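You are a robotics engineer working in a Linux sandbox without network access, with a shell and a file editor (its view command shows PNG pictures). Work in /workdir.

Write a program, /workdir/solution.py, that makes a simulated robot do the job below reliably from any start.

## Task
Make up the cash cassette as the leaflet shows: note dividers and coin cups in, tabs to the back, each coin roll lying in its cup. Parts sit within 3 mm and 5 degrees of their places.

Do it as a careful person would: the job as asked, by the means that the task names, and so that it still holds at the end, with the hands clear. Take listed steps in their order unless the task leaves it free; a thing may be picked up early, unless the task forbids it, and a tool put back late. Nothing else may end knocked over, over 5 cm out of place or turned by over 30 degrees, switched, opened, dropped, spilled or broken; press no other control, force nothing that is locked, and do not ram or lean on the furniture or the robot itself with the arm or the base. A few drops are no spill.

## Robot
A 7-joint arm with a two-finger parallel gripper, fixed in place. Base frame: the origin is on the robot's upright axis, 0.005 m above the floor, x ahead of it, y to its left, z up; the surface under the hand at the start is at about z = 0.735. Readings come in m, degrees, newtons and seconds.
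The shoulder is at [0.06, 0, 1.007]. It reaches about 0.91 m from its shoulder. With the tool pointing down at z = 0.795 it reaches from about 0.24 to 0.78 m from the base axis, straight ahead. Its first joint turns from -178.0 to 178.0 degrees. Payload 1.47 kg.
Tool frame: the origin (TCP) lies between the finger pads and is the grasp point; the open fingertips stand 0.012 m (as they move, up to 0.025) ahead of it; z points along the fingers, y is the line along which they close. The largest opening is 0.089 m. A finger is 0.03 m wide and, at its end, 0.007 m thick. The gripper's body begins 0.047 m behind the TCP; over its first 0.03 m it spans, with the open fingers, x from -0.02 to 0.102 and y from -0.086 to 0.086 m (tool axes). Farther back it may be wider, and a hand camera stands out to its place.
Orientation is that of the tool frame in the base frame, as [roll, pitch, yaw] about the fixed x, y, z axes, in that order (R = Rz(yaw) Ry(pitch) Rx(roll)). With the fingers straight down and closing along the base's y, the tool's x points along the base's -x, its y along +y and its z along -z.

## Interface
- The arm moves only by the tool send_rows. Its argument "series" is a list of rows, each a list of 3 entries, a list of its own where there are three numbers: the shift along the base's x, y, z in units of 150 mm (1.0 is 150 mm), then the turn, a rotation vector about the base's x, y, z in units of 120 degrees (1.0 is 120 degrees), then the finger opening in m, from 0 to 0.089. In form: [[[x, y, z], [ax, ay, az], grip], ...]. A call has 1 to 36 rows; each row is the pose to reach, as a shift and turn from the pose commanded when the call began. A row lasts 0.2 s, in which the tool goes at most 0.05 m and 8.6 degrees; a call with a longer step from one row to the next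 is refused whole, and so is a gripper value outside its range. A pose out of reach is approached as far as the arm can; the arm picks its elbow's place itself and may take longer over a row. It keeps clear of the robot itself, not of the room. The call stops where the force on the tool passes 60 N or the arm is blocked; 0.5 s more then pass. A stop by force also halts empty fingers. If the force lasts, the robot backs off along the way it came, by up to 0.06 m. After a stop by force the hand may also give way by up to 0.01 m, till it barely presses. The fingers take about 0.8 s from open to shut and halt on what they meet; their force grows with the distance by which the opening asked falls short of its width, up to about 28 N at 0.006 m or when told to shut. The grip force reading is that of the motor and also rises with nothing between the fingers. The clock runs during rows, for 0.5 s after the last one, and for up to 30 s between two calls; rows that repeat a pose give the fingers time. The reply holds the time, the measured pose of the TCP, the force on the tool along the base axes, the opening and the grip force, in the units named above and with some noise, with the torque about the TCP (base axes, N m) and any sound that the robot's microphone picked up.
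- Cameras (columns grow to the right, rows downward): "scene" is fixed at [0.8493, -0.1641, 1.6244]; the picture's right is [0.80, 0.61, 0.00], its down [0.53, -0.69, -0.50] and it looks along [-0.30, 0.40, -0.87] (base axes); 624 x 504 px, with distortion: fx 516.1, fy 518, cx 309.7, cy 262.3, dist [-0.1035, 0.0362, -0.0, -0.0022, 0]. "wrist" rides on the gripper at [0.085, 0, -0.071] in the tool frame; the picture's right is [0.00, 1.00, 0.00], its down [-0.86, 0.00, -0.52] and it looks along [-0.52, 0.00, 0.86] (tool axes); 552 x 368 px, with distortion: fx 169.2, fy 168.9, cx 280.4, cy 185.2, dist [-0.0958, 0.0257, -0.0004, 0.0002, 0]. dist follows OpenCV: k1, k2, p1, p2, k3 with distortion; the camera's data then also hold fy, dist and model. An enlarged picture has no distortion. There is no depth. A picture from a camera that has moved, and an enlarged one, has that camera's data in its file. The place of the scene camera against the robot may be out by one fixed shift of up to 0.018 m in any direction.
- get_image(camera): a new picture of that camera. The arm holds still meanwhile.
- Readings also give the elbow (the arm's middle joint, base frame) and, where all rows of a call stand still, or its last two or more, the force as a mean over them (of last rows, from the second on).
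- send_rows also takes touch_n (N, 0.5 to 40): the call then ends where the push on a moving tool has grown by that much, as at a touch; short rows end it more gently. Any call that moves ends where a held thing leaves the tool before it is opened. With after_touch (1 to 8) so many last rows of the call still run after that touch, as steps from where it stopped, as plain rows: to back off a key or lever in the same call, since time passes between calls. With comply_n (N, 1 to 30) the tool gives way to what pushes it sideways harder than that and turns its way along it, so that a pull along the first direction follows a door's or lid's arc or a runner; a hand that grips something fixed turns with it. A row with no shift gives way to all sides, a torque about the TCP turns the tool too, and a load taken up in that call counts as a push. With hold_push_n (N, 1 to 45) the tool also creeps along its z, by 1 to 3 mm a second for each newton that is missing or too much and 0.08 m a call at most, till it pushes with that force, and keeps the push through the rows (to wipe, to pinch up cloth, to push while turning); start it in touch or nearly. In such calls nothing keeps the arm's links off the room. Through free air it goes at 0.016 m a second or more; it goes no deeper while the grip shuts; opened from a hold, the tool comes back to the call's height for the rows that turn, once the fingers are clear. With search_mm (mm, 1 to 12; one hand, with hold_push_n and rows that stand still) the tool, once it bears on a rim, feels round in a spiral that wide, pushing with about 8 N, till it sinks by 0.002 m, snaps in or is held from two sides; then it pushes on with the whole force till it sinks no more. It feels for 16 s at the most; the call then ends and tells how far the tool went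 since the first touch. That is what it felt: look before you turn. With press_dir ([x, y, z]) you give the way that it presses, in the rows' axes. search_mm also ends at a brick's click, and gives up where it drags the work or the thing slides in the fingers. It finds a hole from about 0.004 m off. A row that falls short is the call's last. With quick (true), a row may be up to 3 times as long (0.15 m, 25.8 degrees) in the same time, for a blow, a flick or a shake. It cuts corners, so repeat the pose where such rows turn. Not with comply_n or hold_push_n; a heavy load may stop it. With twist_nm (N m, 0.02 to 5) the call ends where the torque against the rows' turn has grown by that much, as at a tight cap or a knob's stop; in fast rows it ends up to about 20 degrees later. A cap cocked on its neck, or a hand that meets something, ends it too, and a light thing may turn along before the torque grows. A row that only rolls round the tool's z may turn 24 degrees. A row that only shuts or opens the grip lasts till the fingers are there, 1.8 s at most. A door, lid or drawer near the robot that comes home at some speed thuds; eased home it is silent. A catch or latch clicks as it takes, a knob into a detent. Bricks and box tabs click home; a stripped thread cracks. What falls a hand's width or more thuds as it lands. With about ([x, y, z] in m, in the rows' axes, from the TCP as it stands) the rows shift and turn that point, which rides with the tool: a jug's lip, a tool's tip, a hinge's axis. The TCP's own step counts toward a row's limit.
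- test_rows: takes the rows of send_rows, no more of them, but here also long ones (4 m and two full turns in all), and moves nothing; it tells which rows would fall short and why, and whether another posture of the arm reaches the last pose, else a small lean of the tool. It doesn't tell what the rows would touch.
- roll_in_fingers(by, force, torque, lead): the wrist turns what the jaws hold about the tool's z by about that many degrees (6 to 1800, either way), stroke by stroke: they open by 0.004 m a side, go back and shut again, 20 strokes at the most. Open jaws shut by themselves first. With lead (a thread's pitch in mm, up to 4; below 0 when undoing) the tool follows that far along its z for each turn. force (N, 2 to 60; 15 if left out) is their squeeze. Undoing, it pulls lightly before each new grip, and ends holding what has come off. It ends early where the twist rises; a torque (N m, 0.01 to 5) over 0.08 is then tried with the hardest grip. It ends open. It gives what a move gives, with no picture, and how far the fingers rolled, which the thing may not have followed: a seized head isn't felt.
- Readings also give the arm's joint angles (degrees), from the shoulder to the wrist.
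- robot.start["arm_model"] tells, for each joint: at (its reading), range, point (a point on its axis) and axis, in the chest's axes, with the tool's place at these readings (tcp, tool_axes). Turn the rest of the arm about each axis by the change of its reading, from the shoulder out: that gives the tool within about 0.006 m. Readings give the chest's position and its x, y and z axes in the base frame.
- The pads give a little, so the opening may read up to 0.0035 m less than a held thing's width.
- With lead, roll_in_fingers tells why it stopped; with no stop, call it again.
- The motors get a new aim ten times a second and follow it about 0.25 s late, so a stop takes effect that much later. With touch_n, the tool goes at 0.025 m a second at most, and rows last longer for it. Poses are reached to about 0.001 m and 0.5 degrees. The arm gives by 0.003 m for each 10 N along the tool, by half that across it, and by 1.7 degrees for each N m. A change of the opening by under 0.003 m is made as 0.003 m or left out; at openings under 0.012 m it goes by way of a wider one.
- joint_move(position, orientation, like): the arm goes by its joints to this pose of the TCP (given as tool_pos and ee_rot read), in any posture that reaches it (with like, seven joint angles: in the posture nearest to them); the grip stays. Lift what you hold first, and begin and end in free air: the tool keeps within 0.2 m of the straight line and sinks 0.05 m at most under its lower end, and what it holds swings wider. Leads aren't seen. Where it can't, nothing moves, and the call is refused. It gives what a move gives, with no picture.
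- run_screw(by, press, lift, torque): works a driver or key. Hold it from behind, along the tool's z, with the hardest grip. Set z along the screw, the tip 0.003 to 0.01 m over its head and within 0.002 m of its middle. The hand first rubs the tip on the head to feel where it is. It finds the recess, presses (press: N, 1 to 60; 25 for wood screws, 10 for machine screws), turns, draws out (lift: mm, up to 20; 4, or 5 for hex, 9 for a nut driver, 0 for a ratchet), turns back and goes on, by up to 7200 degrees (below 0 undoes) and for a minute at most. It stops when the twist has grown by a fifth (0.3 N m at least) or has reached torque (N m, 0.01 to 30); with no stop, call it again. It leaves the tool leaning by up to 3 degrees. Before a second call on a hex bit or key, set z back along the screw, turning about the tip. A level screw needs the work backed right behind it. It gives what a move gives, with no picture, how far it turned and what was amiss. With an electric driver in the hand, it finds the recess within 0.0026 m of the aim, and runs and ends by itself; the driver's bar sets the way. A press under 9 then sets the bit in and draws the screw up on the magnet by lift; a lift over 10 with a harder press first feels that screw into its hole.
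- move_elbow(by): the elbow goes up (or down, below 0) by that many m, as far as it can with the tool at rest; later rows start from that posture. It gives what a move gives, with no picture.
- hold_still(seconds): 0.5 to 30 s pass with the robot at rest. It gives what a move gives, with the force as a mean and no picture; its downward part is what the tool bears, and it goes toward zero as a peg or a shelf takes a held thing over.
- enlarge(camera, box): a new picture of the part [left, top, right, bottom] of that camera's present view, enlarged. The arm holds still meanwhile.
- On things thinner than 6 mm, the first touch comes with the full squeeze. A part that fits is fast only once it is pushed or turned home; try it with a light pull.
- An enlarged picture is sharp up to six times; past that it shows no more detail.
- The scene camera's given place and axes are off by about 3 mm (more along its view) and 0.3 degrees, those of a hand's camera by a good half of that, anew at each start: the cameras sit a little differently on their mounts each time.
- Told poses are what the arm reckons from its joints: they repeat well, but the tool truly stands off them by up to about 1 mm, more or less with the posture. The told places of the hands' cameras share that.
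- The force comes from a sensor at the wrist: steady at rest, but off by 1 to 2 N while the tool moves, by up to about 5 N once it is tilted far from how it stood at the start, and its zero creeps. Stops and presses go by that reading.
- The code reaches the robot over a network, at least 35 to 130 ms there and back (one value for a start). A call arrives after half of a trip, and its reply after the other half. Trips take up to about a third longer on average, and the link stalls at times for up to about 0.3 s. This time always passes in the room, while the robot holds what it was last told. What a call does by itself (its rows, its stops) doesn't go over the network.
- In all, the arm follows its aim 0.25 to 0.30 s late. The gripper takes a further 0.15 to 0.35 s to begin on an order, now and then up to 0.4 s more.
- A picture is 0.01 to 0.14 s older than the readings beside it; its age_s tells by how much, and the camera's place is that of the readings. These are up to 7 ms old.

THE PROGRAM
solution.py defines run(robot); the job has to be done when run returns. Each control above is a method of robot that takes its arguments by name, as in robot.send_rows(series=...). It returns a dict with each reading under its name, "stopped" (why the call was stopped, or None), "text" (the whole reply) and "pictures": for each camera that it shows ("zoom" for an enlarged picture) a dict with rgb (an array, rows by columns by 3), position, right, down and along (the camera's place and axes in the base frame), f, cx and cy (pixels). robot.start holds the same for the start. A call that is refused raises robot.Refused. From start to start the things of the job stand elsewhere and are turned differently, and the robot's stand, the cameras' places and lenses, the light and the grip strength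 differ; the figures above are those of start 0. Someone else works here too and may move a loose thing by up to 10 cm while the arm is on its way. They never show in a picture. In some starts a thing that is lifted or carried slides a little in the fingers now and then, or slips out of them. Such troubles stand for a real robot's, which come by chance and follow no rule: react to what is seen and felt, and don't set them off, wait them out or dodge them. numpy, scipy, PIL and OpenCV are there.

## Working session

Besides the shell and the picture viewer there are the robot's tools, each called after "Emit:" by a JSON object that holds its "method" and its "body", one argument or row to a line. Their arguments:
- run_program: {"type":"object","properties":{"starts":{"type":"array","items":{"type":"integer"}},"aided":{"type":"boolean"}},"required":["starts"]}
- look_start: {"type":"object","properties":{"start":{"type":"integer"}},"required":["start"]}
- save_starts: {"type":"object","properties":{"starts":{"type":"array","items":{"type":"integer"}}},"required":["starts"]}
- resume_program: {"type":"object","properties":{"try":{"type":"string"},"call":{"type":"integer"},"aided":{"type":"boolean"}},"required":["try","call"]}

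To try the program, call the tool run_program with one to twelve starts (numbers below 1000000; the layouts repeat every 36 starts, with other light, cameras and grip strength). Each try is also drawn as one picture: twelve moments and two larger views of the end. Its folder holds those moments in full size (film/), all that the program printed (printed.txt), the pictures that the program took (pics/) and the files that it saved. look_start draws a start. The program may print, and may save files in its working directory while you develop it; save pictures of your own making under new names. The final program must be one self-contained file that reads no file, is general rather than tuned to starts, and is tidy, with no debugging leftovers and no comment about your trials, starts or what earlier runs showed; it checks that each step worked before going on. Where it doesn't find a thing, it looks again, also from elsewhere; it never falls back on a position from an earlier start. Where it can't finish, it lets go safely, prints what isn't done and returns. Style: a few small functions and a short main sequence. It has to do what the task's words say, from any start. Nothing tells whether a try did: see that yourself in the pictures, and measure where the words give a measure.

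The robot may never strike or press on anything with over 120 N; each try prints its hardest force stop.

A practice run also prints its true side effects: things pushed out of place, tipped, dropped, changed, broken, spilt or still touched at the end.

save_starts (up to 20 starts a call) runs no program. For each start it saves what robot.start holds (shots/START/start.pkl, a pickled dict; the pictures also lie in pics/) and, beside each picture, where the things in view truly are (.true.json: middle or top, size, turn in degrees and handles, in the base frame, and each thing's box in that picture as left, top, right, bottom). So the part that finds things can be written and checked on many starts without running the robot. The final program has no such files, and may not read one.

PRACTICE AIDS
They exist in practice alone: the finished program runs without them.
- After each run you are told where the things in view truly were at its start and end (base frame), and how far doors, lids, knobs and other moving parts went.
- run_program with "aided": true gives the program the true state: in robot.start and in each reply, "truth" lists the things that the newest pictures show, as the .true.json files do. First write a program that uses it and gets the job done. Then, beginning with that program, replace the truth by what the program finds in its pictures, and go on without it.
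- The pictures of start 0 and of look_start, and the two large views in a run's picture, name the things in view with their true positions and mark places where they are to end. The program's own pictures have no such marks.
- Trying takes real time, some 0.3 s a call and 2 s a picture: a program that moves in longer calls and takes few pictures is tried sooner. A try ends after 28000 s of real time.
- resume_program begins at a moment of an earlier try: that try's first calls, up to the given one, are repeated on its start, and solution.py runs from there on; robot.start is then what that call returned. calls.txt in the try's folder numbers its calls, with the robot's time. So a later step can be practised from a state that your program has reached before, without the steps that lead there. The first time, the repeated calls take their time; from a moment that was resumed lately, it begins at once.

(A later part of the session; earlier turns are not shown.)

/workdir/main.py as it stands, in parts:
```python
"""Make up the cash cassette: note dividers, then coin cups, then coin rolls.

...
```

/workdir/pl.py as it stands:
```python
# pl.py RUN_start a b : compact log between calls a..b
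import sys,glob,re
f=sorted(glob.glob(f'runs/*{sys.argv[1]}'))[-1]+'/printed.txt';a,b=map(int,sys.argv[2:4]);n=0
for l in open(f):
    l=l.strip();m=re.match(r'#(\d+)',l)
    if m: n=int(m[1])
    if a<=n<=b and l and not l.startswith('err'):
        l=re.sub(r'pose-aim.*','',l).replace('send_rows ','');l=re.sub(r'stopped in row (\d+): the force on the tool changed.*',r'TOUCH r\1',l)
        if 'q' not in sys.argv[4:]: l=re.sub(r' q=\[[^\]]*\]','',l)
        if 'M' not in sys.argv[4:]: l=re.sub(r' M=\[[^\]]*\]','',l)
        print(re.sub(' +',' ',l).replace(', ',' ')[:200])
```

Emit:
{"method": "run_program", "body": {
  "starts": [50,51,52,53,55,56],
  "aided": true
}}

```text
start 50: the program ran to its end; ended at 478 s after 267 calls; force stops 0; side effects: none; picture: runs/018_start50/film.png
truly, at the start (base frame, m): cash cassette middle [0.517, 0.466, 0.768], turned -37.0 degrees; two euro coin cup middle [0.295, 0.66, 0.764], turned -30.0 degrees; two euro coin roll middle [0.385, 0.337, 0.754], turned -50.0 degrees; one euro coin cup middle [0.645, 0.172, 0.764], turned -31.0 degrees; one euro coin roll middle [0.505, 0.236, 0.753], turned -39.0 degrees; fifty cent coin cup middle [0.844, 0.346, 0.764], turned -15.0 degrees; fifty cent coin roll middle [0.237, 0.437, 0.753], turned -25.0 degrees; twenty cent coin cup middle [0.087, 0.504, 0.764], turned -26.0 degrees; twenty cent coin roll middle [0.483, 0.296, 0.752], turned -30.0 degrees; ten cent coin cup middle [0.185, 0.708, 0.764], turned -52.0 degrees; ten cent coin roll middle [0.542, 0.2, 0.751], turned -30.0 degrees; five cent coin cup middle [0.226, 0.547, 0.764], turned -48.0 degrees; five cent coin roll middle [0.313, 0.332, 0.752], turned -49.0 degrees; two cent coin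 cup middle [0.729, 0.329, 0.764], turned -38.0 degrees; two cent coin roll middle [0.419, 0.283, 0.751], turned -27.0 degrees; one cent coin cup middle [0.709, 0.144, 0.764], turned -39.0 degrees
truly, at the end (base frame, m): cash cassette middle [0.514, 0.461, 0.768], turned -38.0 degrees; two euro coin cup middle [0.295, 0.66, 0.764], turned -30.0 degrees; two euro coin roll middle [0.385, 0.337, 0.754], turned -50.0 degrees; one euro coin cup middle [0.627, 0.175, 0.764], turned -14.0 degrees; one euro coin roll middle [0.505, 0.236, 0.753], turned -39.0 degrees; fifty cent coin cup middle [0.844, 0.346, 0.764], turned -15.0 degrees; fifty cent coin roll middle [0.237, 0.437, 0.753], turned -25.0 degrees; twenty cent coin cup middle [0.087, 0.504, 0.764], turned -26.0 degrees; twenty cent coin roll middle [0.483, 0.296, 0.752], turned -30.0 degrees; ten cent coin cup middle [0.185, 0.708, 0.764], turned -52.0 degrees; ten cent coin roll middle [0.542, 0.2, 0.751], turned -30.0 degrees; five cent coin cup middle [0.226, 0.547, 0.764], turned -48.0 degrees; five cent coin roll middle [0.313, 0.332, 0.752], turned -49.0 degrees; two cent coin cup middle [0.736, 0.329, 0.764], turned -32.0 degrees; two cent coin roll middle [0.419, 0.283, 0.751], turned -27.0 degrees; one cent coin cup middle [0.71, 0.143, 0.764], turned -40.0 degrees

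start 51: the program ran to its end; ended at 934 s after 532 calls; force stops 0; side effects: none; picture: runs/018_start51/film.png
truly, at the start (base frame, m): cash cassette middle [0.637, 0.306, 0.774], turned -50.0 degrees; two euro coin cup middle [0.459, 0.517, 0.77], turned -53.0 degrees; two euro coin roll middle [0.449, 0.195, 0.759], turned -65.0 degrees; one euro coin cup middle [0.683, -0.015, 0.77], turned -45.0 degrees; one euro coin roll middle [0.582, 0.068, 0.758], turned -66.0 degrees; fifty cent coin cup middle [0.89, 0.057, 0.77], turned -64.0 degrees; fifty cent coin roll middle [0.344, 0.316, 0.758], turned -52.0 degrees; twenty cent coin cup middle [0.246, 0.44, 0.77], turned -41.0 degrees; twenty cent coin roll middle [0.517, 0.092, 0.757], turned -63.0 degrees; ten cent coin cup middle [0.351, 0.547, 0.77], turned -49.0 degrees; ten cent coin roll middle [0.576, -0.02, 0.756], turned -55.0 degrees; five cent coin cup middle [0.368, 0.426, 0.77], turned -49.0 degrees; five cent coin roll middle [0.451, 0.263, 0.757], turned -57.0 degrees; two cent coin cup middle [0.803, 0.097, 0.77], turned -46.0 degrees; two cent coin roll middle [0.483, 0.151, 0.756], turned -55.0 degrees; one cent coin cup middle [0.68, -0.121, 0.77], turned -64.0 degrees
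truly, at the end (base frame, m): cash cassette middle [0.706, 0.252, 0.774], turned -43.0 degrees; two euro coin cup middle [0.459, 0.517, 0.77], turned -53.0 degrees; two euro coin roll middle [0.449, 0.195, 0.759], turned -65.0 degrees; one euro coin cup middle [0.68, -0.012, 0.77], turned -45.0 degrees; one euro coin roll middle [0.582, 0.068, 0.758], turned -66.0 degrees; fifty cent coin cup middle [0.905, 0.042, 0.77], turned -44.0 degrees; fifty cent coin roll middle [0.344, 0.316, 0.758], turned -52.0 degrees; twenty cent coin cup middle [0.246, 0.44, 0.77], turned -41.0 degrees; twenty cent coin roll middle [0.517, 0.092, 0.757], turned -63.0 degrees; ten cent coin cup middle [0.351, 0.547, 0.77], turned -49.0 degrees; ten cent coin roll middle [0.576, -0.02, 0.756], turned -55.0 degrees; five cent coin cup middle [0.368, 0.426, 0.77], turned -49.0 degrees; five cent coin roll middle [0.451, 0.263, 0.757], turned -57.0 degrees; two cent coin cup middle [0.859, 0.062, 0.77], turned -43.0 degrees; two cent coin roll middle [0.483, 0.151, 0.756], turned -55.0 degrees; one cent coin cup middle [0.68, -0.121, 0.77], turned -64.0 degrees

start 52: the program ran to its end; ended at 973 s after 556 calls; force stops 0; side effects: none; picture: runs/018_start52/film.png
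truly, at the start (base frame, m): cash cassette middle [0.619, 0.269, 0.761], turned -55.0 degrees; two euro coin cup middle [0.486, 0.517, 0.757], turned -57.0 degrees; two euro coin roll middle [0.472, 0.207, 0.745], turned -45.0 degrees; one euro coin cup middle [0.65, -0.05, 0.757], turned -53.0 degrees; one euro coin roll middle [0.551, 0.04, 0.744], turned -35.0 degrees; fifty cent coin cup middle [0.862, 0.019, 0.757], turned -47.0 degrees; fifty cent coin roll middle [0.332, 0.323, 0.744], turned -57.0 degrees; twenty cent coin cup middle [0.311, 0.492, 0.757], turned -68.0 degrees; twenty cent coin roll middle [0.517, 0.097, 0.743], turned -39.0 degrees; ten cent coin cup middle [0.423, 0.579, 0.757], turned -74.0 degrees; ten cent coin roll middle [0.577, -0.018, 0.742], turned -61.0 degrees; five cent coin cup middle [0.37, 0.433, 0.757], turned -53.0 degrees; five cent coin roll middle [0.388, 0.233, 0.743], turned -51.0 degrees; two cent coin cup middle [0.8, 0.065, 0.757], turned -54.0 degrees; two cent coin roll middle [0.47, 0.138, 0.741], turned -43.0 degrees; one cent coin cup middle [0.764, -0.087, 0.757], turned -59.0 degrees
truly, at the end (base frame, m): cash cassette middle [0.619, 0.269, 0.761], turned -55.0 degrees; two euro coin cup middle [0.486, 0.517, 0.757], turned -57.0 degrees; two euro coin roll middle [0.472, 0.207, 0.745], turned -45.0 degrees; one euro coin cup middle [0.646, -0.046, 0.757], turned -48.0 degrees; one euro coin roll middle [0.551, 0.04, 0.744], turned -35.0 degrees; fifty cent coin cup middle [0.862, 0.019, 0.757], turned -47.0 degrees; fifty cent coin roll middle [0.332, 0.323, 0.744], turned -57.0 degrees; twenty cent coin cup middle [0.311, 0.492, 0.757], turned -68.0 degrees; twenty cent coin roll middle [0.517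, 0.097, 0.743], turned -39.0 degrees; ten cent coin cup middle [0.423, 0.579, 0.757], turned -74.0 degrees; ten cent coin roll middle [0.577, -0.018, 0.742], turned -61.0 degrees; five cent coin cup middle [0.37, 0.433, 0.757], turned -53.0 degrees; five cent coin roll middle [0.388, 0.233, 0.743], turned -51.0 degrees; two cent coin cup middle [0.8, 0.065, 0.757], turned -54.0 degrees; two cent coin roll middle [0.47, 0.138, 0.741], turned -43.0 degrees; one cent coin cup middle [0.732, -0.034, 0.757], turned -44.0 degrees

start 53: the program ran to its end; ended at 631 s after 369 calls; force stops 0; side effects: none; picture: runs/018_start53/film.png
truly, at the start (base frame, m): cash cassette middle [0.601, 0.319, 0.775], turned -49.0 degrees; two euro coin cup middle [0.44, 0.545, 0.771], turned -45.0 degrees; two euro coin roll middle [0.435, 0.224, 0.76], turned -53.0 degrees; one euro coin cup middle [0.672, 0.022, 0.771], turned -54.0 degrees; one euro coin roll middle [0.54, 0.075, 0.758], turned -45.0 degrees; fifty cent coin cup middle [0.865, 0.058, 0.771], turned -53.0 degrees; fifty cent coin roll middle [0.329, 0.342, 0.759], turned -54.0 degrees; twenty cent coin cup middle [0.272, 0.511, 0.771], turned -24.0 degrees; twenty cent coin roll middle [0.499, 0.105, 0.758], turned -45.0 degrees; ten cent coin cup middle [0.385, 0.614, 0.771], turned -39.0 degrees; ten cent coin roll middle [0.603, 0.049, 0.757], turned -64.0 degrees; five cent coin cup middle [0.331, 0.437, 0.771], turned -53.0 degrees; five cent coin roll middle [0.377, 0.245, 0.757], turned -38.0 degrees; two cent coin cup middle [0.809, 0.147, 0.771], turned -53.0 degrees; two cent coin roll middle [0.465, 0.159, 0.756], turned -81.0 degrees; one cent coin cup middle [0.702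, -0.088, 0.771], turned -38.0 degrees
truly, at the end (base frame, m): cash cassette middle [0.601, 0.319, 0.775], turned -49.0 degrees; two euro coin cup middle [0.44, 0.545, 0.771], turned -45.0 degrees; two euro coin roll middle [0.435, 0.224, 0.76], turned -53.0 degrees; one euro coin cup middle [0.672, 0.022, 0.771], turned -54.0 degrees; one euro coin roll middle [0.54, 0.075, 0.758], turned -45.0 degrees; fifty cent coin cup middle [0.865, 0.058, 0.771], turned -53.0 degrees; fifty cent coin roll middle [0.329, 0.342, 0.759], turned -54.0 degrees; twenty cent coin cup middle [0.272, 0.511, 0.771], turned -24.0 degrees; twenty cent coin roll middle [0.499, 0.105, 0.758], turned -45.0 degrees; ten cent coin cup middle [0.385, 0.614, 0.771], turned -39.0 degrees; ten cent coin roll middle [0.603, 0.049, 0.757], turned -64.0 degrees; five cent coin cup middle [0.331, 0.437, 0.771], turned -53.0 degrees; five cent coin roll middle [0.377, 0.245, 0.757], turned -38.0 degrees; two cent coin cup middle [0.809, 0.147, 0.771], turned -53.0 degrees; two cent coin roll middle [0.465, 0.159, 0.756], turned -81.0 degrees; one cent coin cup middle [0.702, -0.088, 0.771], turned -38.0 degrees

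start 55: the program ran to its end; ended at 982 s after 557 calls; force stops 0; side effects: none; picture: runs/018_start55/film.png
truly, at the start (base frame, m): cash cassette middle [0.609, 0.334, 0.761], turned -49.0 degrees; two euro coin cup middle [0.443, 0.551, 0.757], turned -41.0 degrees; two euro coin roll middle [0.42, 0.214, 0.747], turned -68.0 degrees; one euro coin cup middle [0.664, 0.023, 0.757], turned -41.0 degrees; one euro coin roll middle [0.575, 0.111, 0.746], turned -61.0 degrees; fifty cent coin cup middle [0.855, 0.086, 0.757], turned -53.0 degrees; fifty cent coin roll middle [0.302, 0.342, 0.746], turned -33.0 degrees; twenty cent coin cup middle [0.249, 0.525, 0.757], turned -22.0 degrees; twenty cent coin roll middle [0.481, 0.124, 0.745], turned -58.0 degrees; ten cent coin cup middle [0.386, 0.67, 0.757], turned -31.0 degrees; ten cent coin roll middle [0.602, 0.05, 0.744], turned -57.0 degrees; five cent coin cup middle [0.266, 0.397, 0.757], turned -45.0 degrees; five cent coin roll middle [0.358, 0.256, 0.745], turned -44.0 degrees; two cent coin cup middle [0.789, 0.133, 0.757], turned -65.0 degrees; two cent coin roll middle [0.509, 0.214, 0.743], turned -42.0 degrees; one cent coin cup middle [0.719, -0.03, 0.757], turned -44.0 degrees
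truly, at the end (base frame, m): cash cassette middle [0.648, 0.239, 0.761], turned -55.0 degrees; two euro coin cup middle [0.443, 0.551, 0.757], turned -41.0 degrees; two euro coin roll middle [0.42, 0.214, 0.747], turned -68.0 degrees; one euro coin cup middle [0.634, 0.006, 0.757], turned -50.0 degrees; one euro coin roll middle [0.575, 0.111, 0.746], turned -61.0 degrees; fifty cent coin cup middle [0.877, 0.069, 0.757], turned -44.0 degrees; fifty cent coin roll middle [0.302, 0.342, 0.746], turned -33.0 degrees; twenty cent coin cup middle [0.249, 0.525, 0.757], turned -22.0 degrees; twenty cent coin roll middle [0.481, 0.124, 0.745], turned -58.0 degrees; ten cent coin cup middle [0.386, 0.67, 0.757], turned -31.0 degrees; ten cent coin roll middle [0.602, 0.05, 0.744], turned -57.0 degrees; five cent coin cup middle [0.266, 0.397, 0.757], turned -45.0 degrees; five cent coin roll middle [0.358, 0.256, 0.745], turned -44.0 degrees; two cent coin cup middle [0.837, 0.092, 0.757], turned -45.0 degrees; two cent coin roll middle [0.505, 0.211, 0.743], turned -42.0 degrees; one cent coin cup middle [0.718, -0.033, 0.757], turned -44.0 degrees

start 56: the program ran to its end; ended at 1185 s after 632 calls; force stops 0; side effects: none; picture: runs/018_start56/film.png
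truly, at the start (base frame, m): cash cassette middle [0.668, 0.23, 0.762], turned -58.0 degrees; two euro coin cup middle [0.589, 0.517, 0.759], turned -66.0 degrees; two euro coin roll middle [0.48, 0.16, 0.748], turned -89.0 degrees; one euro coin cup middle [0.693, -0.061, 0.759], turned -49.0 degrees; one euro coin roll middle [0.531, -0.021, 0.747], turned -72.0 degrees; fifty cent coin cup middle [0.914, -0.039, 0.759], turned -66.0 degrees; fifty cent coin roll middle [0.384, 0.315, 0.747], turned -66.0 degrees; twenty cent coin cup middle [0.32, 0.447, 0.759], turned -39.0 degrees; twenty cent coin roll middle [0.493, 0.03, 0.746], turned -43.0 degrees; ten cent coin cup middle [0.457, 0.577, 0.759], turned -70.0 degrees; ten cent coin roll middle [0.572, -0.07, 0.745], turned -64.0 degrees; five cent coin cup middle [0.383, 0.385, 0.759], turned -61.0 degrees; five cent coin roll middle [0.456, 0.226, 0.746], turned -55.0 degrees; two cent coin cup middle [0.811, 0.002, 0.759], turned -79.0 degrees; two cent coin roll middle [0.577, 0.087, 0.745], turned -55.0 degrees; one cent coin cup middle [0.681, -0.164, 0.759], turned -54.0 degrees
truly, at the end (base frame, m): cash cassette middle [0.675, 0.239, 0.762], turned -57.0 degrees; two euro coin cup middle [0.589, 0.517, 0.759], turned -66.0 degrees; two euro coin roll middle [0.48, 0.16, 0.748], turned -89.0 degrees; one euro coin cup middle [0.693, -0.061, 0.759], turned -49.0 degrees; one euro coin roll middle [0.531, -0.021, 0.747], turned -72.0 degrees; fifty cent coin cup middle [0.914, -0.037, 0.759], turned -68.0 degrees; fifty cent coin roll middle [0.384, 0.315, 0.747], turned -66.0 degrees; twenty cent coin cup middle [0.32, 0.447, 0.759], turned -39.0 degrees; twenty cent coin roll middle [0.493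, 0.03, 0.746], turned -43.0 degrees; ten cent coin cup middle [0.457, 0.577, 0.759], turned -70.0 degrees; ten cent coin roll middle [0.572, -0.069, 0.745], turned -64.0 degrees; five cent coin cup middle [0.383, 0.385, 0.759], turned -61.0 degrees; five cent coin roll middle [0.456, 0.226, 0.746], turned -55.0 degrees; two cent coin cup middle [0.814, -0.001, 0.759], turned -75.0 degrees; two cent coin roll middle [0.577, 0.087, 0.745], turned -55.0 degrees; one cent coin cup middle [0.681, -0.164, 0.759], turned -54.0 degrees
```

```bash
cd /workdir && python3 sm.py 018 620 | sed 's/\[#\([0-9]*\)\]touch/T\1/g;s/ open [0-9.]* drop/ d/g;s/note divider/D/'
```

```text
##### 018_start50
  D 1 False [-397.5 104.7 -37.9 26.3 86.8 -25.8] | THE ARM WAS STOPPED ON ITS; THERE IS NO ROOM TO GRASP 
  D 2 | THE ARM WAS STOPPED ON ITS;  at [-53.7 -25.4 18.8] up [0.95 0.27 -0.14] > [0 1 0] tilt [16 60] w66.5 d 0.5 cost 28.2; p21 held 0.89/0.98 [-3. -1.8 -0.1 -0.1 -0.4 -0.7];  at [23.4 -45.9 48.6] up [0.0 1.0 0.01] > [0 0 1] tilt [51 38] w3.8 d 0.5 cost 1.0
  D 3 False [ -33.3 -105.5 -22.5 -78.5 -57.7 -57.3] | THE ARM WAS STOPPED ON ITS;  at [207.5 -26 19.3] up [-0.84 0.02 -0.54] > [-1 0 0] tilt [3 30] w60.8 d 0.5 cost 13.4;  at [23.7 -44 20.9] up [-1.0 -0.0 -0.01] > [0 1 0] tilt [52 38] w66.5 d 0.5 cost 20.5; p40 held 0.45/0.93 [ 1.4 0.6 0. -0. -0. -4.1];  at [-7.5 -45.2 18 ] up [0.94 0.35 0.01] > [0 1 0] tilt [32 38] w66.5 d 0.5 cost 18.7; IT IS NOT BETWEEN THE FING;  at [-9 -44.9 18 ] up [0.94 0.34 0.01] > [0 1 0] tilt [32 38] w66.5 d 0.5 cost 18.8; IT IS NOT BETWEEN THE FING;  at [-12.2 -32.7 17 ] up [0.95 0.32 0.01] > [0 1 0] tilt [34 38] w66.5 d 0.5
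  FINAL [False, np.True_, False]
  END cpu 44 clock 477.4
##### 018_start51
  D 1 False [-169.4 101.7 -22.3 -0.4 -105.8 0.2] | THE ARM WAS STOPPED ON ITS;  at [289 -170.5 33.1] up [-1.0 -0.0 0.03] > [0 0 1] tilt [43 45] w64.7 d 2.5 cost 15.7; p14 held 0.76/0.90 [ 1.5 0.1 1.6 -0.1 4.1 0. ]; p14 held 0.84/0.98 [ 1. 0.1 -0.8 -0. 3. 0. ];  at [-14.3 -42.4 19.5] up [-0.96 -0.02 -0.27] > [0 1 0] tilt [55 38] w70.8 d 0.5 cost 20.1; T69; IT IS NOT BETWEEN THE FING;  at [-14 -42.6 19.4] up [-0.96 -0.02 -0.27] > [0 1 0] tilt [55 38] w70.8 d 0.5 cost 20.2; T82; IT IS NOT BETWEEN THE FING;  at [-13.8 -42.9 20.9] up [-0.96 -0.02 -0.27] > [0 1 0] tilt [55 38] w70.8 d 0.5 cost 16.7; [#95
  D 2 False [ 121.6 -100. -21.4 78.6 -57.4 55.1] | p47 lost track 50 cent cup 0.33/0.37; p49 lost track 2 cent cup 0.30/0.16; THE ARM WAS STOPPED ON ITS;  at [101 -19.1 21.7] up [0.96 -0.21 0.19] > [0 -1 0] tilt [41 38] w70.8 d 5.5 cost 15.4; p62 held 0.83/0.89 [ 5. -0.9 -0. -0.1 -0.1 -19.1]; T232; THE ARM WAS STOPPED ON ITS;  at [114.5 -18.9 19.1] up [0.97 0.26 -0.02] > [0 0 1] tilt [48 45] w64.7 d 3.5 cost 17.3; T251; IT IS NOT BETWEEN THE FING;  at [114.4 -19.2 18.9] up [0.97 0.26 -0.02] > [0 0 1] tilt [48 45] w64.7 d 3.5 cost 18.3; T265; IT IS NOT BETWEEN THE FING;  at [114.2 -19.3 18.1] up [0.97 0.2
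  D 3 False [-39.6 3.3 -21.7 21.3 -90.6 -3.7] |  at [429.9 0.5 39.1] up [-0.0 -0.01 1.0] > [0 0 1] tilt [53 52] w4.0 d 0.5 cost 2.4; THE ARM WAS STOPPED ON ITS;  at [119.4 79.4 20.9] up [0.96 0.25 -0.1] > [1 0 0] tilt [31 45] w70.8 d 0.5 cost 22.1; T369; T372; IT DOES NOT GO IN;  at [119.6 79.4 21.1] up [0.96 0.24 -0.11] > [1 0 0] tilt [32 45] w70.8 d 0.5 cost 24.9; T398; T401; IT DOES NOT GO IN;  at [119.8 79.5 20.1] up [0.96 0.24 -0.1] > [1 0 0] tilt [31 45] w70.8 d 0.5 cost 25.4; T425; p104 held 0.80/0.92 [ 0.4 -1.1 -0.1 0.1 -0. -3.1]; T428; IT DOES NOT GO IN;  at 
  FINAL [False, False, False]
  END cpu 64 clock 934.3
##### 018_start52
  D 1 | THE ARM WAS STOPPED ON ITS; p12 lost note it 0.35/0.37; p20 lost note it 0.39/0.44;  at [-124.2 -31.4 20.4] up [-0.96 0.01 0.28] > [0 0 1] tilt [21 52] w68.9 d 4.5 cost 13.2; p26 held 0.79/0.86 [ 4.2 0.1 1.3 0.2 -0.6 0.1]; p26 held 0.83/0.90 [4.9 0.1 0.5 0.2 1.3 0. ]; T80; p27 held 0.48/0.78 [ 2.8 0.1 0.2 -0.1 -3.1 0. ]; p27 held 0.78/0.86 [ 4.5 0. -2.8 0.1 1.8 0. ];  at [-15.1 -45 20.4] up [0.96 0.01 -0.27] > [0 0 1] tilt [61 45] w68.9 d 4.5 cost 15.3;  at [71.4 -44.8 20.1] up [-0.96 0.01 -0.27] > [0 0 1] tilt [61 45] w68.9 d 4.5 cost 14.6;  at [71.2 -47.4 20.2] up [
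  D 2 | THE ARM WAS STOPPED ON ITS; p59 lost track 1 cent cup 0.18/-0.05;  at [377.6 -76.7 13.5] up [-0.96 -0.03 0.27] > [-1 0 0] tilt [46 30] w68.9 d 0.5 cost 8.7;  at [27.4 -45.1 24.4] up [-1.0 0.02 0.01] > [0 0 1] tilt [29 60] w68.9 d 0.5 cost 12.7;  at [27.4 -78.4 29 ] up [0.99 0.02 0.1] > [0 0 1] tilt [46 38] w68.9 d 0.5 cost 9.7; [#288]joint 1, 6 at its end (1 is at the; T289; THE ARM WAS STOPPED ON ITS; [#291]joint 1, 6 at its end (1 is at the;  at [25.5 -73.2 27.6] up [0.99 -0.08 0.1] > [0 0 1] tilt [39 45] w68.9 d 0.5 cost 9.7;  at [71.3 -43.8 20.5] up [
  D 3 False [ -70.9 -109.7 -24.2 0.2 73.9 0.2] | THE ARM WAS STOPPED ON ITS;  at [94.8 -47.3 21.1] up [-0.96 -0.01 -0.27] > [0 0 1] tilt [54 52] w68.9 d 4.5 cost 20.8; p103 held 0.77/0.87 [2.8 0. 1.5 0. 2. 0. ];  at [70.9 -44.4 20.5] up [-0.96 0.01 -0.28] > [0 0 1] tilt [54 52] w68.9 d 4.5 cost 14.2;  at [-15 -45.1 20.4] up [0.96 0.0 -0.27] > [0 0 1] tilt [60 45] w68.9 d 4.5 cost 15.1; [#451]SLIP; THE ARM WAS STOPPED ON ITS;  at [-15.3 -44.1 20.8] up [0.96 0.01 -0.27] > [0 0 1] tilt [54 52] w68.9 d 4.5 cost 13.2;  at [71.4 -46 20.9] up [-0.96 0.01 -0.27] > [0 0 1] tilt [53 52] w68.9 d 4.5 cost 17.
  FINAL [np.True_, np.True_, False]
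  END cpu 81 clock 972.9
##### 018_start53
  D 1 | THE ARM WAS STOPPED ON ITS; p10 lost track 10 cent roll 0.54/0.36;  at [191.3 -143.3 16.1] up [-0.94 0.07 -0.34] > [0 1 0] tilt [51 38] w72.5 d 5.5 cost 23.4; T46; p16 held 0.76/0.91 [-1.5 1.6 -0.1 -0.1 -0. -9. ];  at [27.5 -44.3 39.1] up [0.0 1.0 -0.01] > [0 0 1] tilt [61 30] w4.1 d 0.5 cost 4.1
  D 2 | THE ARM WAS STOPPED ON ITS;  at [328.2 -71 17.2] up [0.89 0.01 0.45] > [0 0 1] tilt [18 45] w66.3 d 0.5 cost 9.7
  D 3 False [ 79.8 104.7 -19.6 68.4 68.3 -69.5] | THE ARM WAS STOPPED ON ITS;  at [150.9 -46.3 20.7] up [-0.96 0.03 -0.29] > [-1 0 0] tilt [13 30] w66.3 d 0.5 cost 12.5;  at [26.6 -44.5 23.7] up [-1.0 0.01 0.02] > [0 0 1] tilt [29 60] w66.3 d 0.5 cost 12.7;  at [24.7 -76.4 27.2] up [-0.99 -0.0 0.1] > [0 0 1] tilt [46 38] w66.3 d 0.5 cost 10.1;  at [-5.7 -45.9 21.2] up [0.95 0.0 -0.33] > [1 0 0] tilt [19 38] w66.3 d 0.5 cost 11.0; T293;  at [26.7 -45.7 23.4] up [1.0 -0.01 0.01] > [0 0 1] tilt [29 60] w66.3 d 0.5 cost 12.7; p69 hover 0.55/0.97 [ 0. 0.2 0.9 0.9 -0. 0. ];  at [26.7 -76.5 27.1] u
  FINAL [np.True_, np.True_, False]
  END cpu 46 clock 631.0
##### 018_start55
  D 1 False [-84.2 98. -21.7 0.1 106. -0.2] | THE ARM WAS STOPPED ON ITS;  at [13.9 -75.6 24.1] up [-0.99 0.11 0.01] > [0 0 1] tilt [30 60] w61.0 d 0.5 cost 12.7;  at [24 -66.4 24.8] up [1.0 0.0 0.09] > [0 0 1] tilt [47 38] w61.0 d 4.5 cost 10.4; [#73]joint 1 at its end (1 is at the sh; T74; THE ARM WAS STOPPED ON ITS; [#76]joint 1 at its end (1 is at the sh;  at [27.6 -67.1 23.9] up [0.99 -0.07 0.1] > [0 0 1] tilt [46 38] w61.0 d 0.5 cost 10.2;  at [-13.1 -46.1 17.4] up [0.96 0.01 -0.27] > [0 -1 0] tilt [54 38] w66.8 d 0.5 cost 23.7; T117; IT IS NOT BETWEEN THE FING;  at [17.2 -40.6 17.2] up 
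  D 2 False [-65.5 -70.5 -22.9 -75.4 55.4 57.6] | p53 lost track 50 cent cup 0.23/0.05; p55 lost track 2 cent cup 0.19/0.30;  at [418.8 -63.4 36.9] up [0.0 -0.02 1.0] > [0 0 1] tilt [31 30] w3.8 d 0.5 cost 0.1; [#222]TEXT ['heard: thud']; THE ARM WAS STOPPED ON ITS; p66 unsure note it 0.63/0.87;  at [44.3 -0.5 19.7] up [0.97 -0.17 -0.14] > [0 0 1] tilt [61 38] w61.0 d 4.5 cost 13.4; IT IS NOT BETWEEN THE FING;  at [23 1.3 16.4] up [0.97 -0.24 -0.07] > [0 0 1] tilt [58 38] w61.0 d 4.5 cost 21.7; T267; IT IS NOT BETWEEN THE FING;  at [23.6 2.1 16.2] up [-0.96 -0.29 0.02] > [0 -1 0] tilt [35 38] w66.8 d 6.5
  D 3 False [ 31.5 -71.5 -16.3 -70.5 68.6 67.1] |  at [416.7 31.9 36.8] up [-0.0 -0.02 1.0] > [0 0 1] tilt [53 52] w3.8 d 0.5 cost 1.6; [#364]TEXT ['heard: thud']; THE ARM WAS STOPPED ON ITS;  at [310.7 -79.4 1.9] up [1.0 0.01 -0.0] > [1 0 0] tilt [1 0] w66.8 d 0.5 cost 23.9;  at [213.3 -14.7 21.4] up [1.0 0.01 0.0] > [0 0 1] tilt [52 38] w61.0 d 0.5 cost 19.4; p104 held 0.75/0.91 [-1.3 -0.1 0.3 -0.2 -3.3 0. ];  at [250.7 -7.5 17 ] up [0.96 -0.01 -0.27] > [1 0 0] tilt [14 30] w61.0 d 0.5 cost 14.9;  at [213.7 -13.8 21.5] up [1.0 0.01 0.01] > [0 -1 0] tilt [31 60] w66.8 d 0.5 cost 23.9; [#453]SLIP; 
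  FINAL [False, False, False]
  END cpu 106 clock 982.3
##### 018_start56
  D 1 False [ 24.7 -100.5 -17.7 69.7 -69.6 69. ] | THE ARM WAS STOPPED ON ITS;  at [193.6 -207.1 16.4] up [0.92 -0.38 0.13] > [0 0 1] tilt [31 60] w61.5 d 0.5 cost 21.2; p13 hover 0.50/0.93 [ 0.2 0.5 0.1 0.2 -0.1 0. ]; p13 hover 0.58/0.95 [ 0.4 0.4 -2. -0. 0. -0. ]; T42; THE FINGERS MET SOMETHING ;  at [193.6 -206.8 16.2] up [0.92 -0.38 0.11] > [0 0 1] tilt [31 60] w61.5 d 0.5 cost 21.6; p16 hover 0.54/0.88 [ 0.1 0.4 0.7 0. -0. 0. ]; T54; THE FINGERS MET SOMETHING ;  at [193.7 -206.8 16.5] up [0.92 -0.38 0.13] > [0 0 1] tilt [31 60] w61.5 d 0.5 cost 21.2; p19 hover 0.35/0.90 [ 0.1 0.2 0.3 0.5 -0.2 0.1]; p19 hov
  D 2 False [ 24.3 -99.1 -17.9 69.5 -69.4 68.6] | THE ARM WAS STOPPED ON ITS;  at [329.3 -88.4 2.2] up [1.0 0.01 -0.02] > [1 0 0] tilt [39 38] w61.5 d 0.5 cost 11.7; p51 held 0.86/0.97 [-2.4 0. 0.3 0.1 2.7 0. ];  at [55.4 -38.8 22.2] up [1.0 0.01 -0.0] > [0 0 1] tilt [52 38] w61.5 d 0.5 cost 10.2; p55 held 0.89/0.94 [ 0.4 0. 0.4 0.2 3.8 -0. ];  at [94.7 -34.8 19.4] up [-0.96 0.01 -0.28] > [0 -1 0] tilt [60 32] w67.2 d 5.5 cost 21.9; T245; IT IS NOT BETWEEN THE FING;  at [59.5 -30.8 18.8] up [-0.96 0.01 -0.27] > [-1 0 0] tilt [34 30] w67.2 d 0.5 cost 15.8; T264; IT IS NOT BETWEEN THE FING;  at [59.
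  D 3 False None | p83 lost track 2 cent cup 0.00/0.92; p87 unsure note 2 cent cup 0.56/0.72; THE ARM WAS STOPPED ON ITS; p90 lost track 2 cent cup 0.52/0.69; p96 lost note 2 cent cup 0.23/0.82; p104 lost note 2 cent cup 0.40/0.44; p106 lost track note divider 1 0.42/0.10; p108 unsure note 2 cent cup 0.57/0.48;  at [369.7 1.5 31.8] up [0.42 0.01 0.91] > [0 0 1] tilt [39 30] w3.8 d 0.5 cost 0.3; p114 lost note it 0.54/0.56; p120 lost track 2 cent cup 0.50/0.65; p126 unsure note 2 cent cup 0.58/0.50;  at [-80.3 -35.9 22.1] up [1.0 -0.01 0.01] > [0 0 1] tilt [52 38] w61.5 d 0.5 cost 10.2; p128 held 0.90/0.93 
  FINAL [np.False_, False, np.False_]
  END cpu 185 clock 1185.1
```

```bash
cd /workdir && for s in 51 55 50; do grep -nE "(track|note) cassette" runs/018_start$s/printed.txt | awk -F'[][]' '{split($2,a," "); if (a[1]^2+a[2]^2>9) print}' | cut -c1-90 | sed 's/  */ /g'| head -4; done; python3 pl.py 018_start51 92 104 q | cut -c1-190; python3 pl.py 018_start55 72 76 q | cut -c1-190
```

```text
227: track cassette 0.64/1.00 [-16.2 2.6 0. 0. -0. 2.9] 
264: track cassette 0.63/1.00 [20.3 3.2 0. 0. -0. 2.4] 
300: track cassette 0.66/1.00 [-15.8 1.5 0.1 0. -0. 2.1] 
1058: track cassette 0.77/1.00 [-5. -1.3 -0. 0. 0. 0.2] 
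269: track cassette 0.62/1.00 [-15.6 2.7 -0. -0. -0. 2.8] 
307: track cassette 0.65/1.00 [-20.4 0.7 -0. -0. 0. 2.5] 
344: track cassette 0.56/1.00 [-19.2 2.8 0. 0. 0. 0.6] 
382: track cassette 0.53/1.00 [15.1 5.5 -0. 0. 0. 0.2] LOST
564: track cassette 0.95/1.00 [-0.1 -6.6 -0. -0. -0. -1.3] 
#92 PIC 25 
hover 0.69/0.92 [ 0.1 -0.3 -0. 0.3 0. 0.1]
hover 0.68/0.93 [ 0. -0.4 0.1 0.1 0. 0. ]
#93 n=4 T t=174.7 p=[579.4 283.3 785.6] F=[-1.5 -0.1 -0.3] g=88.8 q=[ 84 46 -53 122 159 29 -145]
#94 n=1 t=176.7 p=[577.1 287.5 784.6] F=[-4.6 2.8 -0.1] g=5.6 q=[ 84 45 -52 122 158 29 -145]
#95 n=10 T t=178.0 p=[577.1 287.3 784.6] F=[-1.6 -0.2 0.1] g=5.6 q=[ 84 45 -52 122 158 30 -144] TOUCH r4
#96 n=1 t=179.2 p=[577.1 287.4 784.6] F=[-1.4 0.0 -0.3] g=12.0 q=[ 84 45 -52 122 158 30 -144]
note divider 1: it is not between the fingers
EXAMINE note divider 1 [ -13.8 -42.9 20.9 -143.1 -1.1 108.2]
#97 n=9 t=181.5 p=[577.5 286.8 965.8] F=[-1.6 -0.3 -0.5] g=12.0 q=[ 88 15 -54 119 128 3 -134]
#98 joint_move n=0 t=184.5 p=[531.8 218.1 971.3] F=[-0.7 0.2 -0.1] g=12.0 q=[ 47 -7 -23 136 15 22 -29]
#99 n=5 t=186.1 p=[457.6 318. 880.8] F=[-0.7 -0.2 -0.9] g=88.3 q=[ 45 3 -9 142 -37 5 42]
#100 PIC 26 
#101 n=6 t=187.9 p=[543.5 159.3 880.9] F=[-0.8 0.2 -0.7] g=88.3 q=[ 26 3 -4 142 39 6 -45]
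#102 PIC 27 
track cassette 0.64/1.00 [-16.2 2.6 0. 0. -0. 2.9]
#103 n=6 t=190.0 p=[579.3 281.1 917.4] F=[-0.1 0.2 0.0] g=88.3 q=[ 37 27 -11 89 5 65 -3]
#104 PIC 28 
#72 n=4 t=130.3 p=[569. 268.9 824.7] F=[-0.3 -0.7 0.4] g=61.1 q=[ 163 -34 -134 137 8 -26 -37]
#73 n=20 t=133.2 p=[580.1 269.5 824.6] F=[0.1 -0.4 0.3] g=61.1 q=[ 175 -80 -92 77 86 -82 -116]
TEXT ['out of reach approached as far as the arm can: row 10 (row 10: joint 1 at its end (1 is at the shoulder); short by 0.002 m and 8.0 degrees)']
#74 n=20 T t=137.7 p=[579.8 269.8 793.5] F=[0.0 -1.0 1.4] g=61.1 q=[ 175 -82 -95 79 84 -80 -114] TOUCH r19
#75 n=1 t=138.8 p=[580.8 269.9 793.3] F=[0.0 -0.5 0.4] g=67.3 q=[ 175 -82 -95 78 84 -80 -114]
note divider 1: the arm was stopped on its way
EXAMINE note divider 1 [ 29.5 -65.9 24.8 28. -49.8 53.4]
#76 n=8 t=140.0 p=[580.7 268.5 839.5] F=[0.1 -0.2 0.7] g=67.3 q=[ 175 -78 -92 76 87 -83 -116]
TEXT ['out of reach approached as far as the arm can: row 3 (row 3: joint 1 at its end (1 is at the shoulder); short by 0.023 m and 0.0 degrees)']
```

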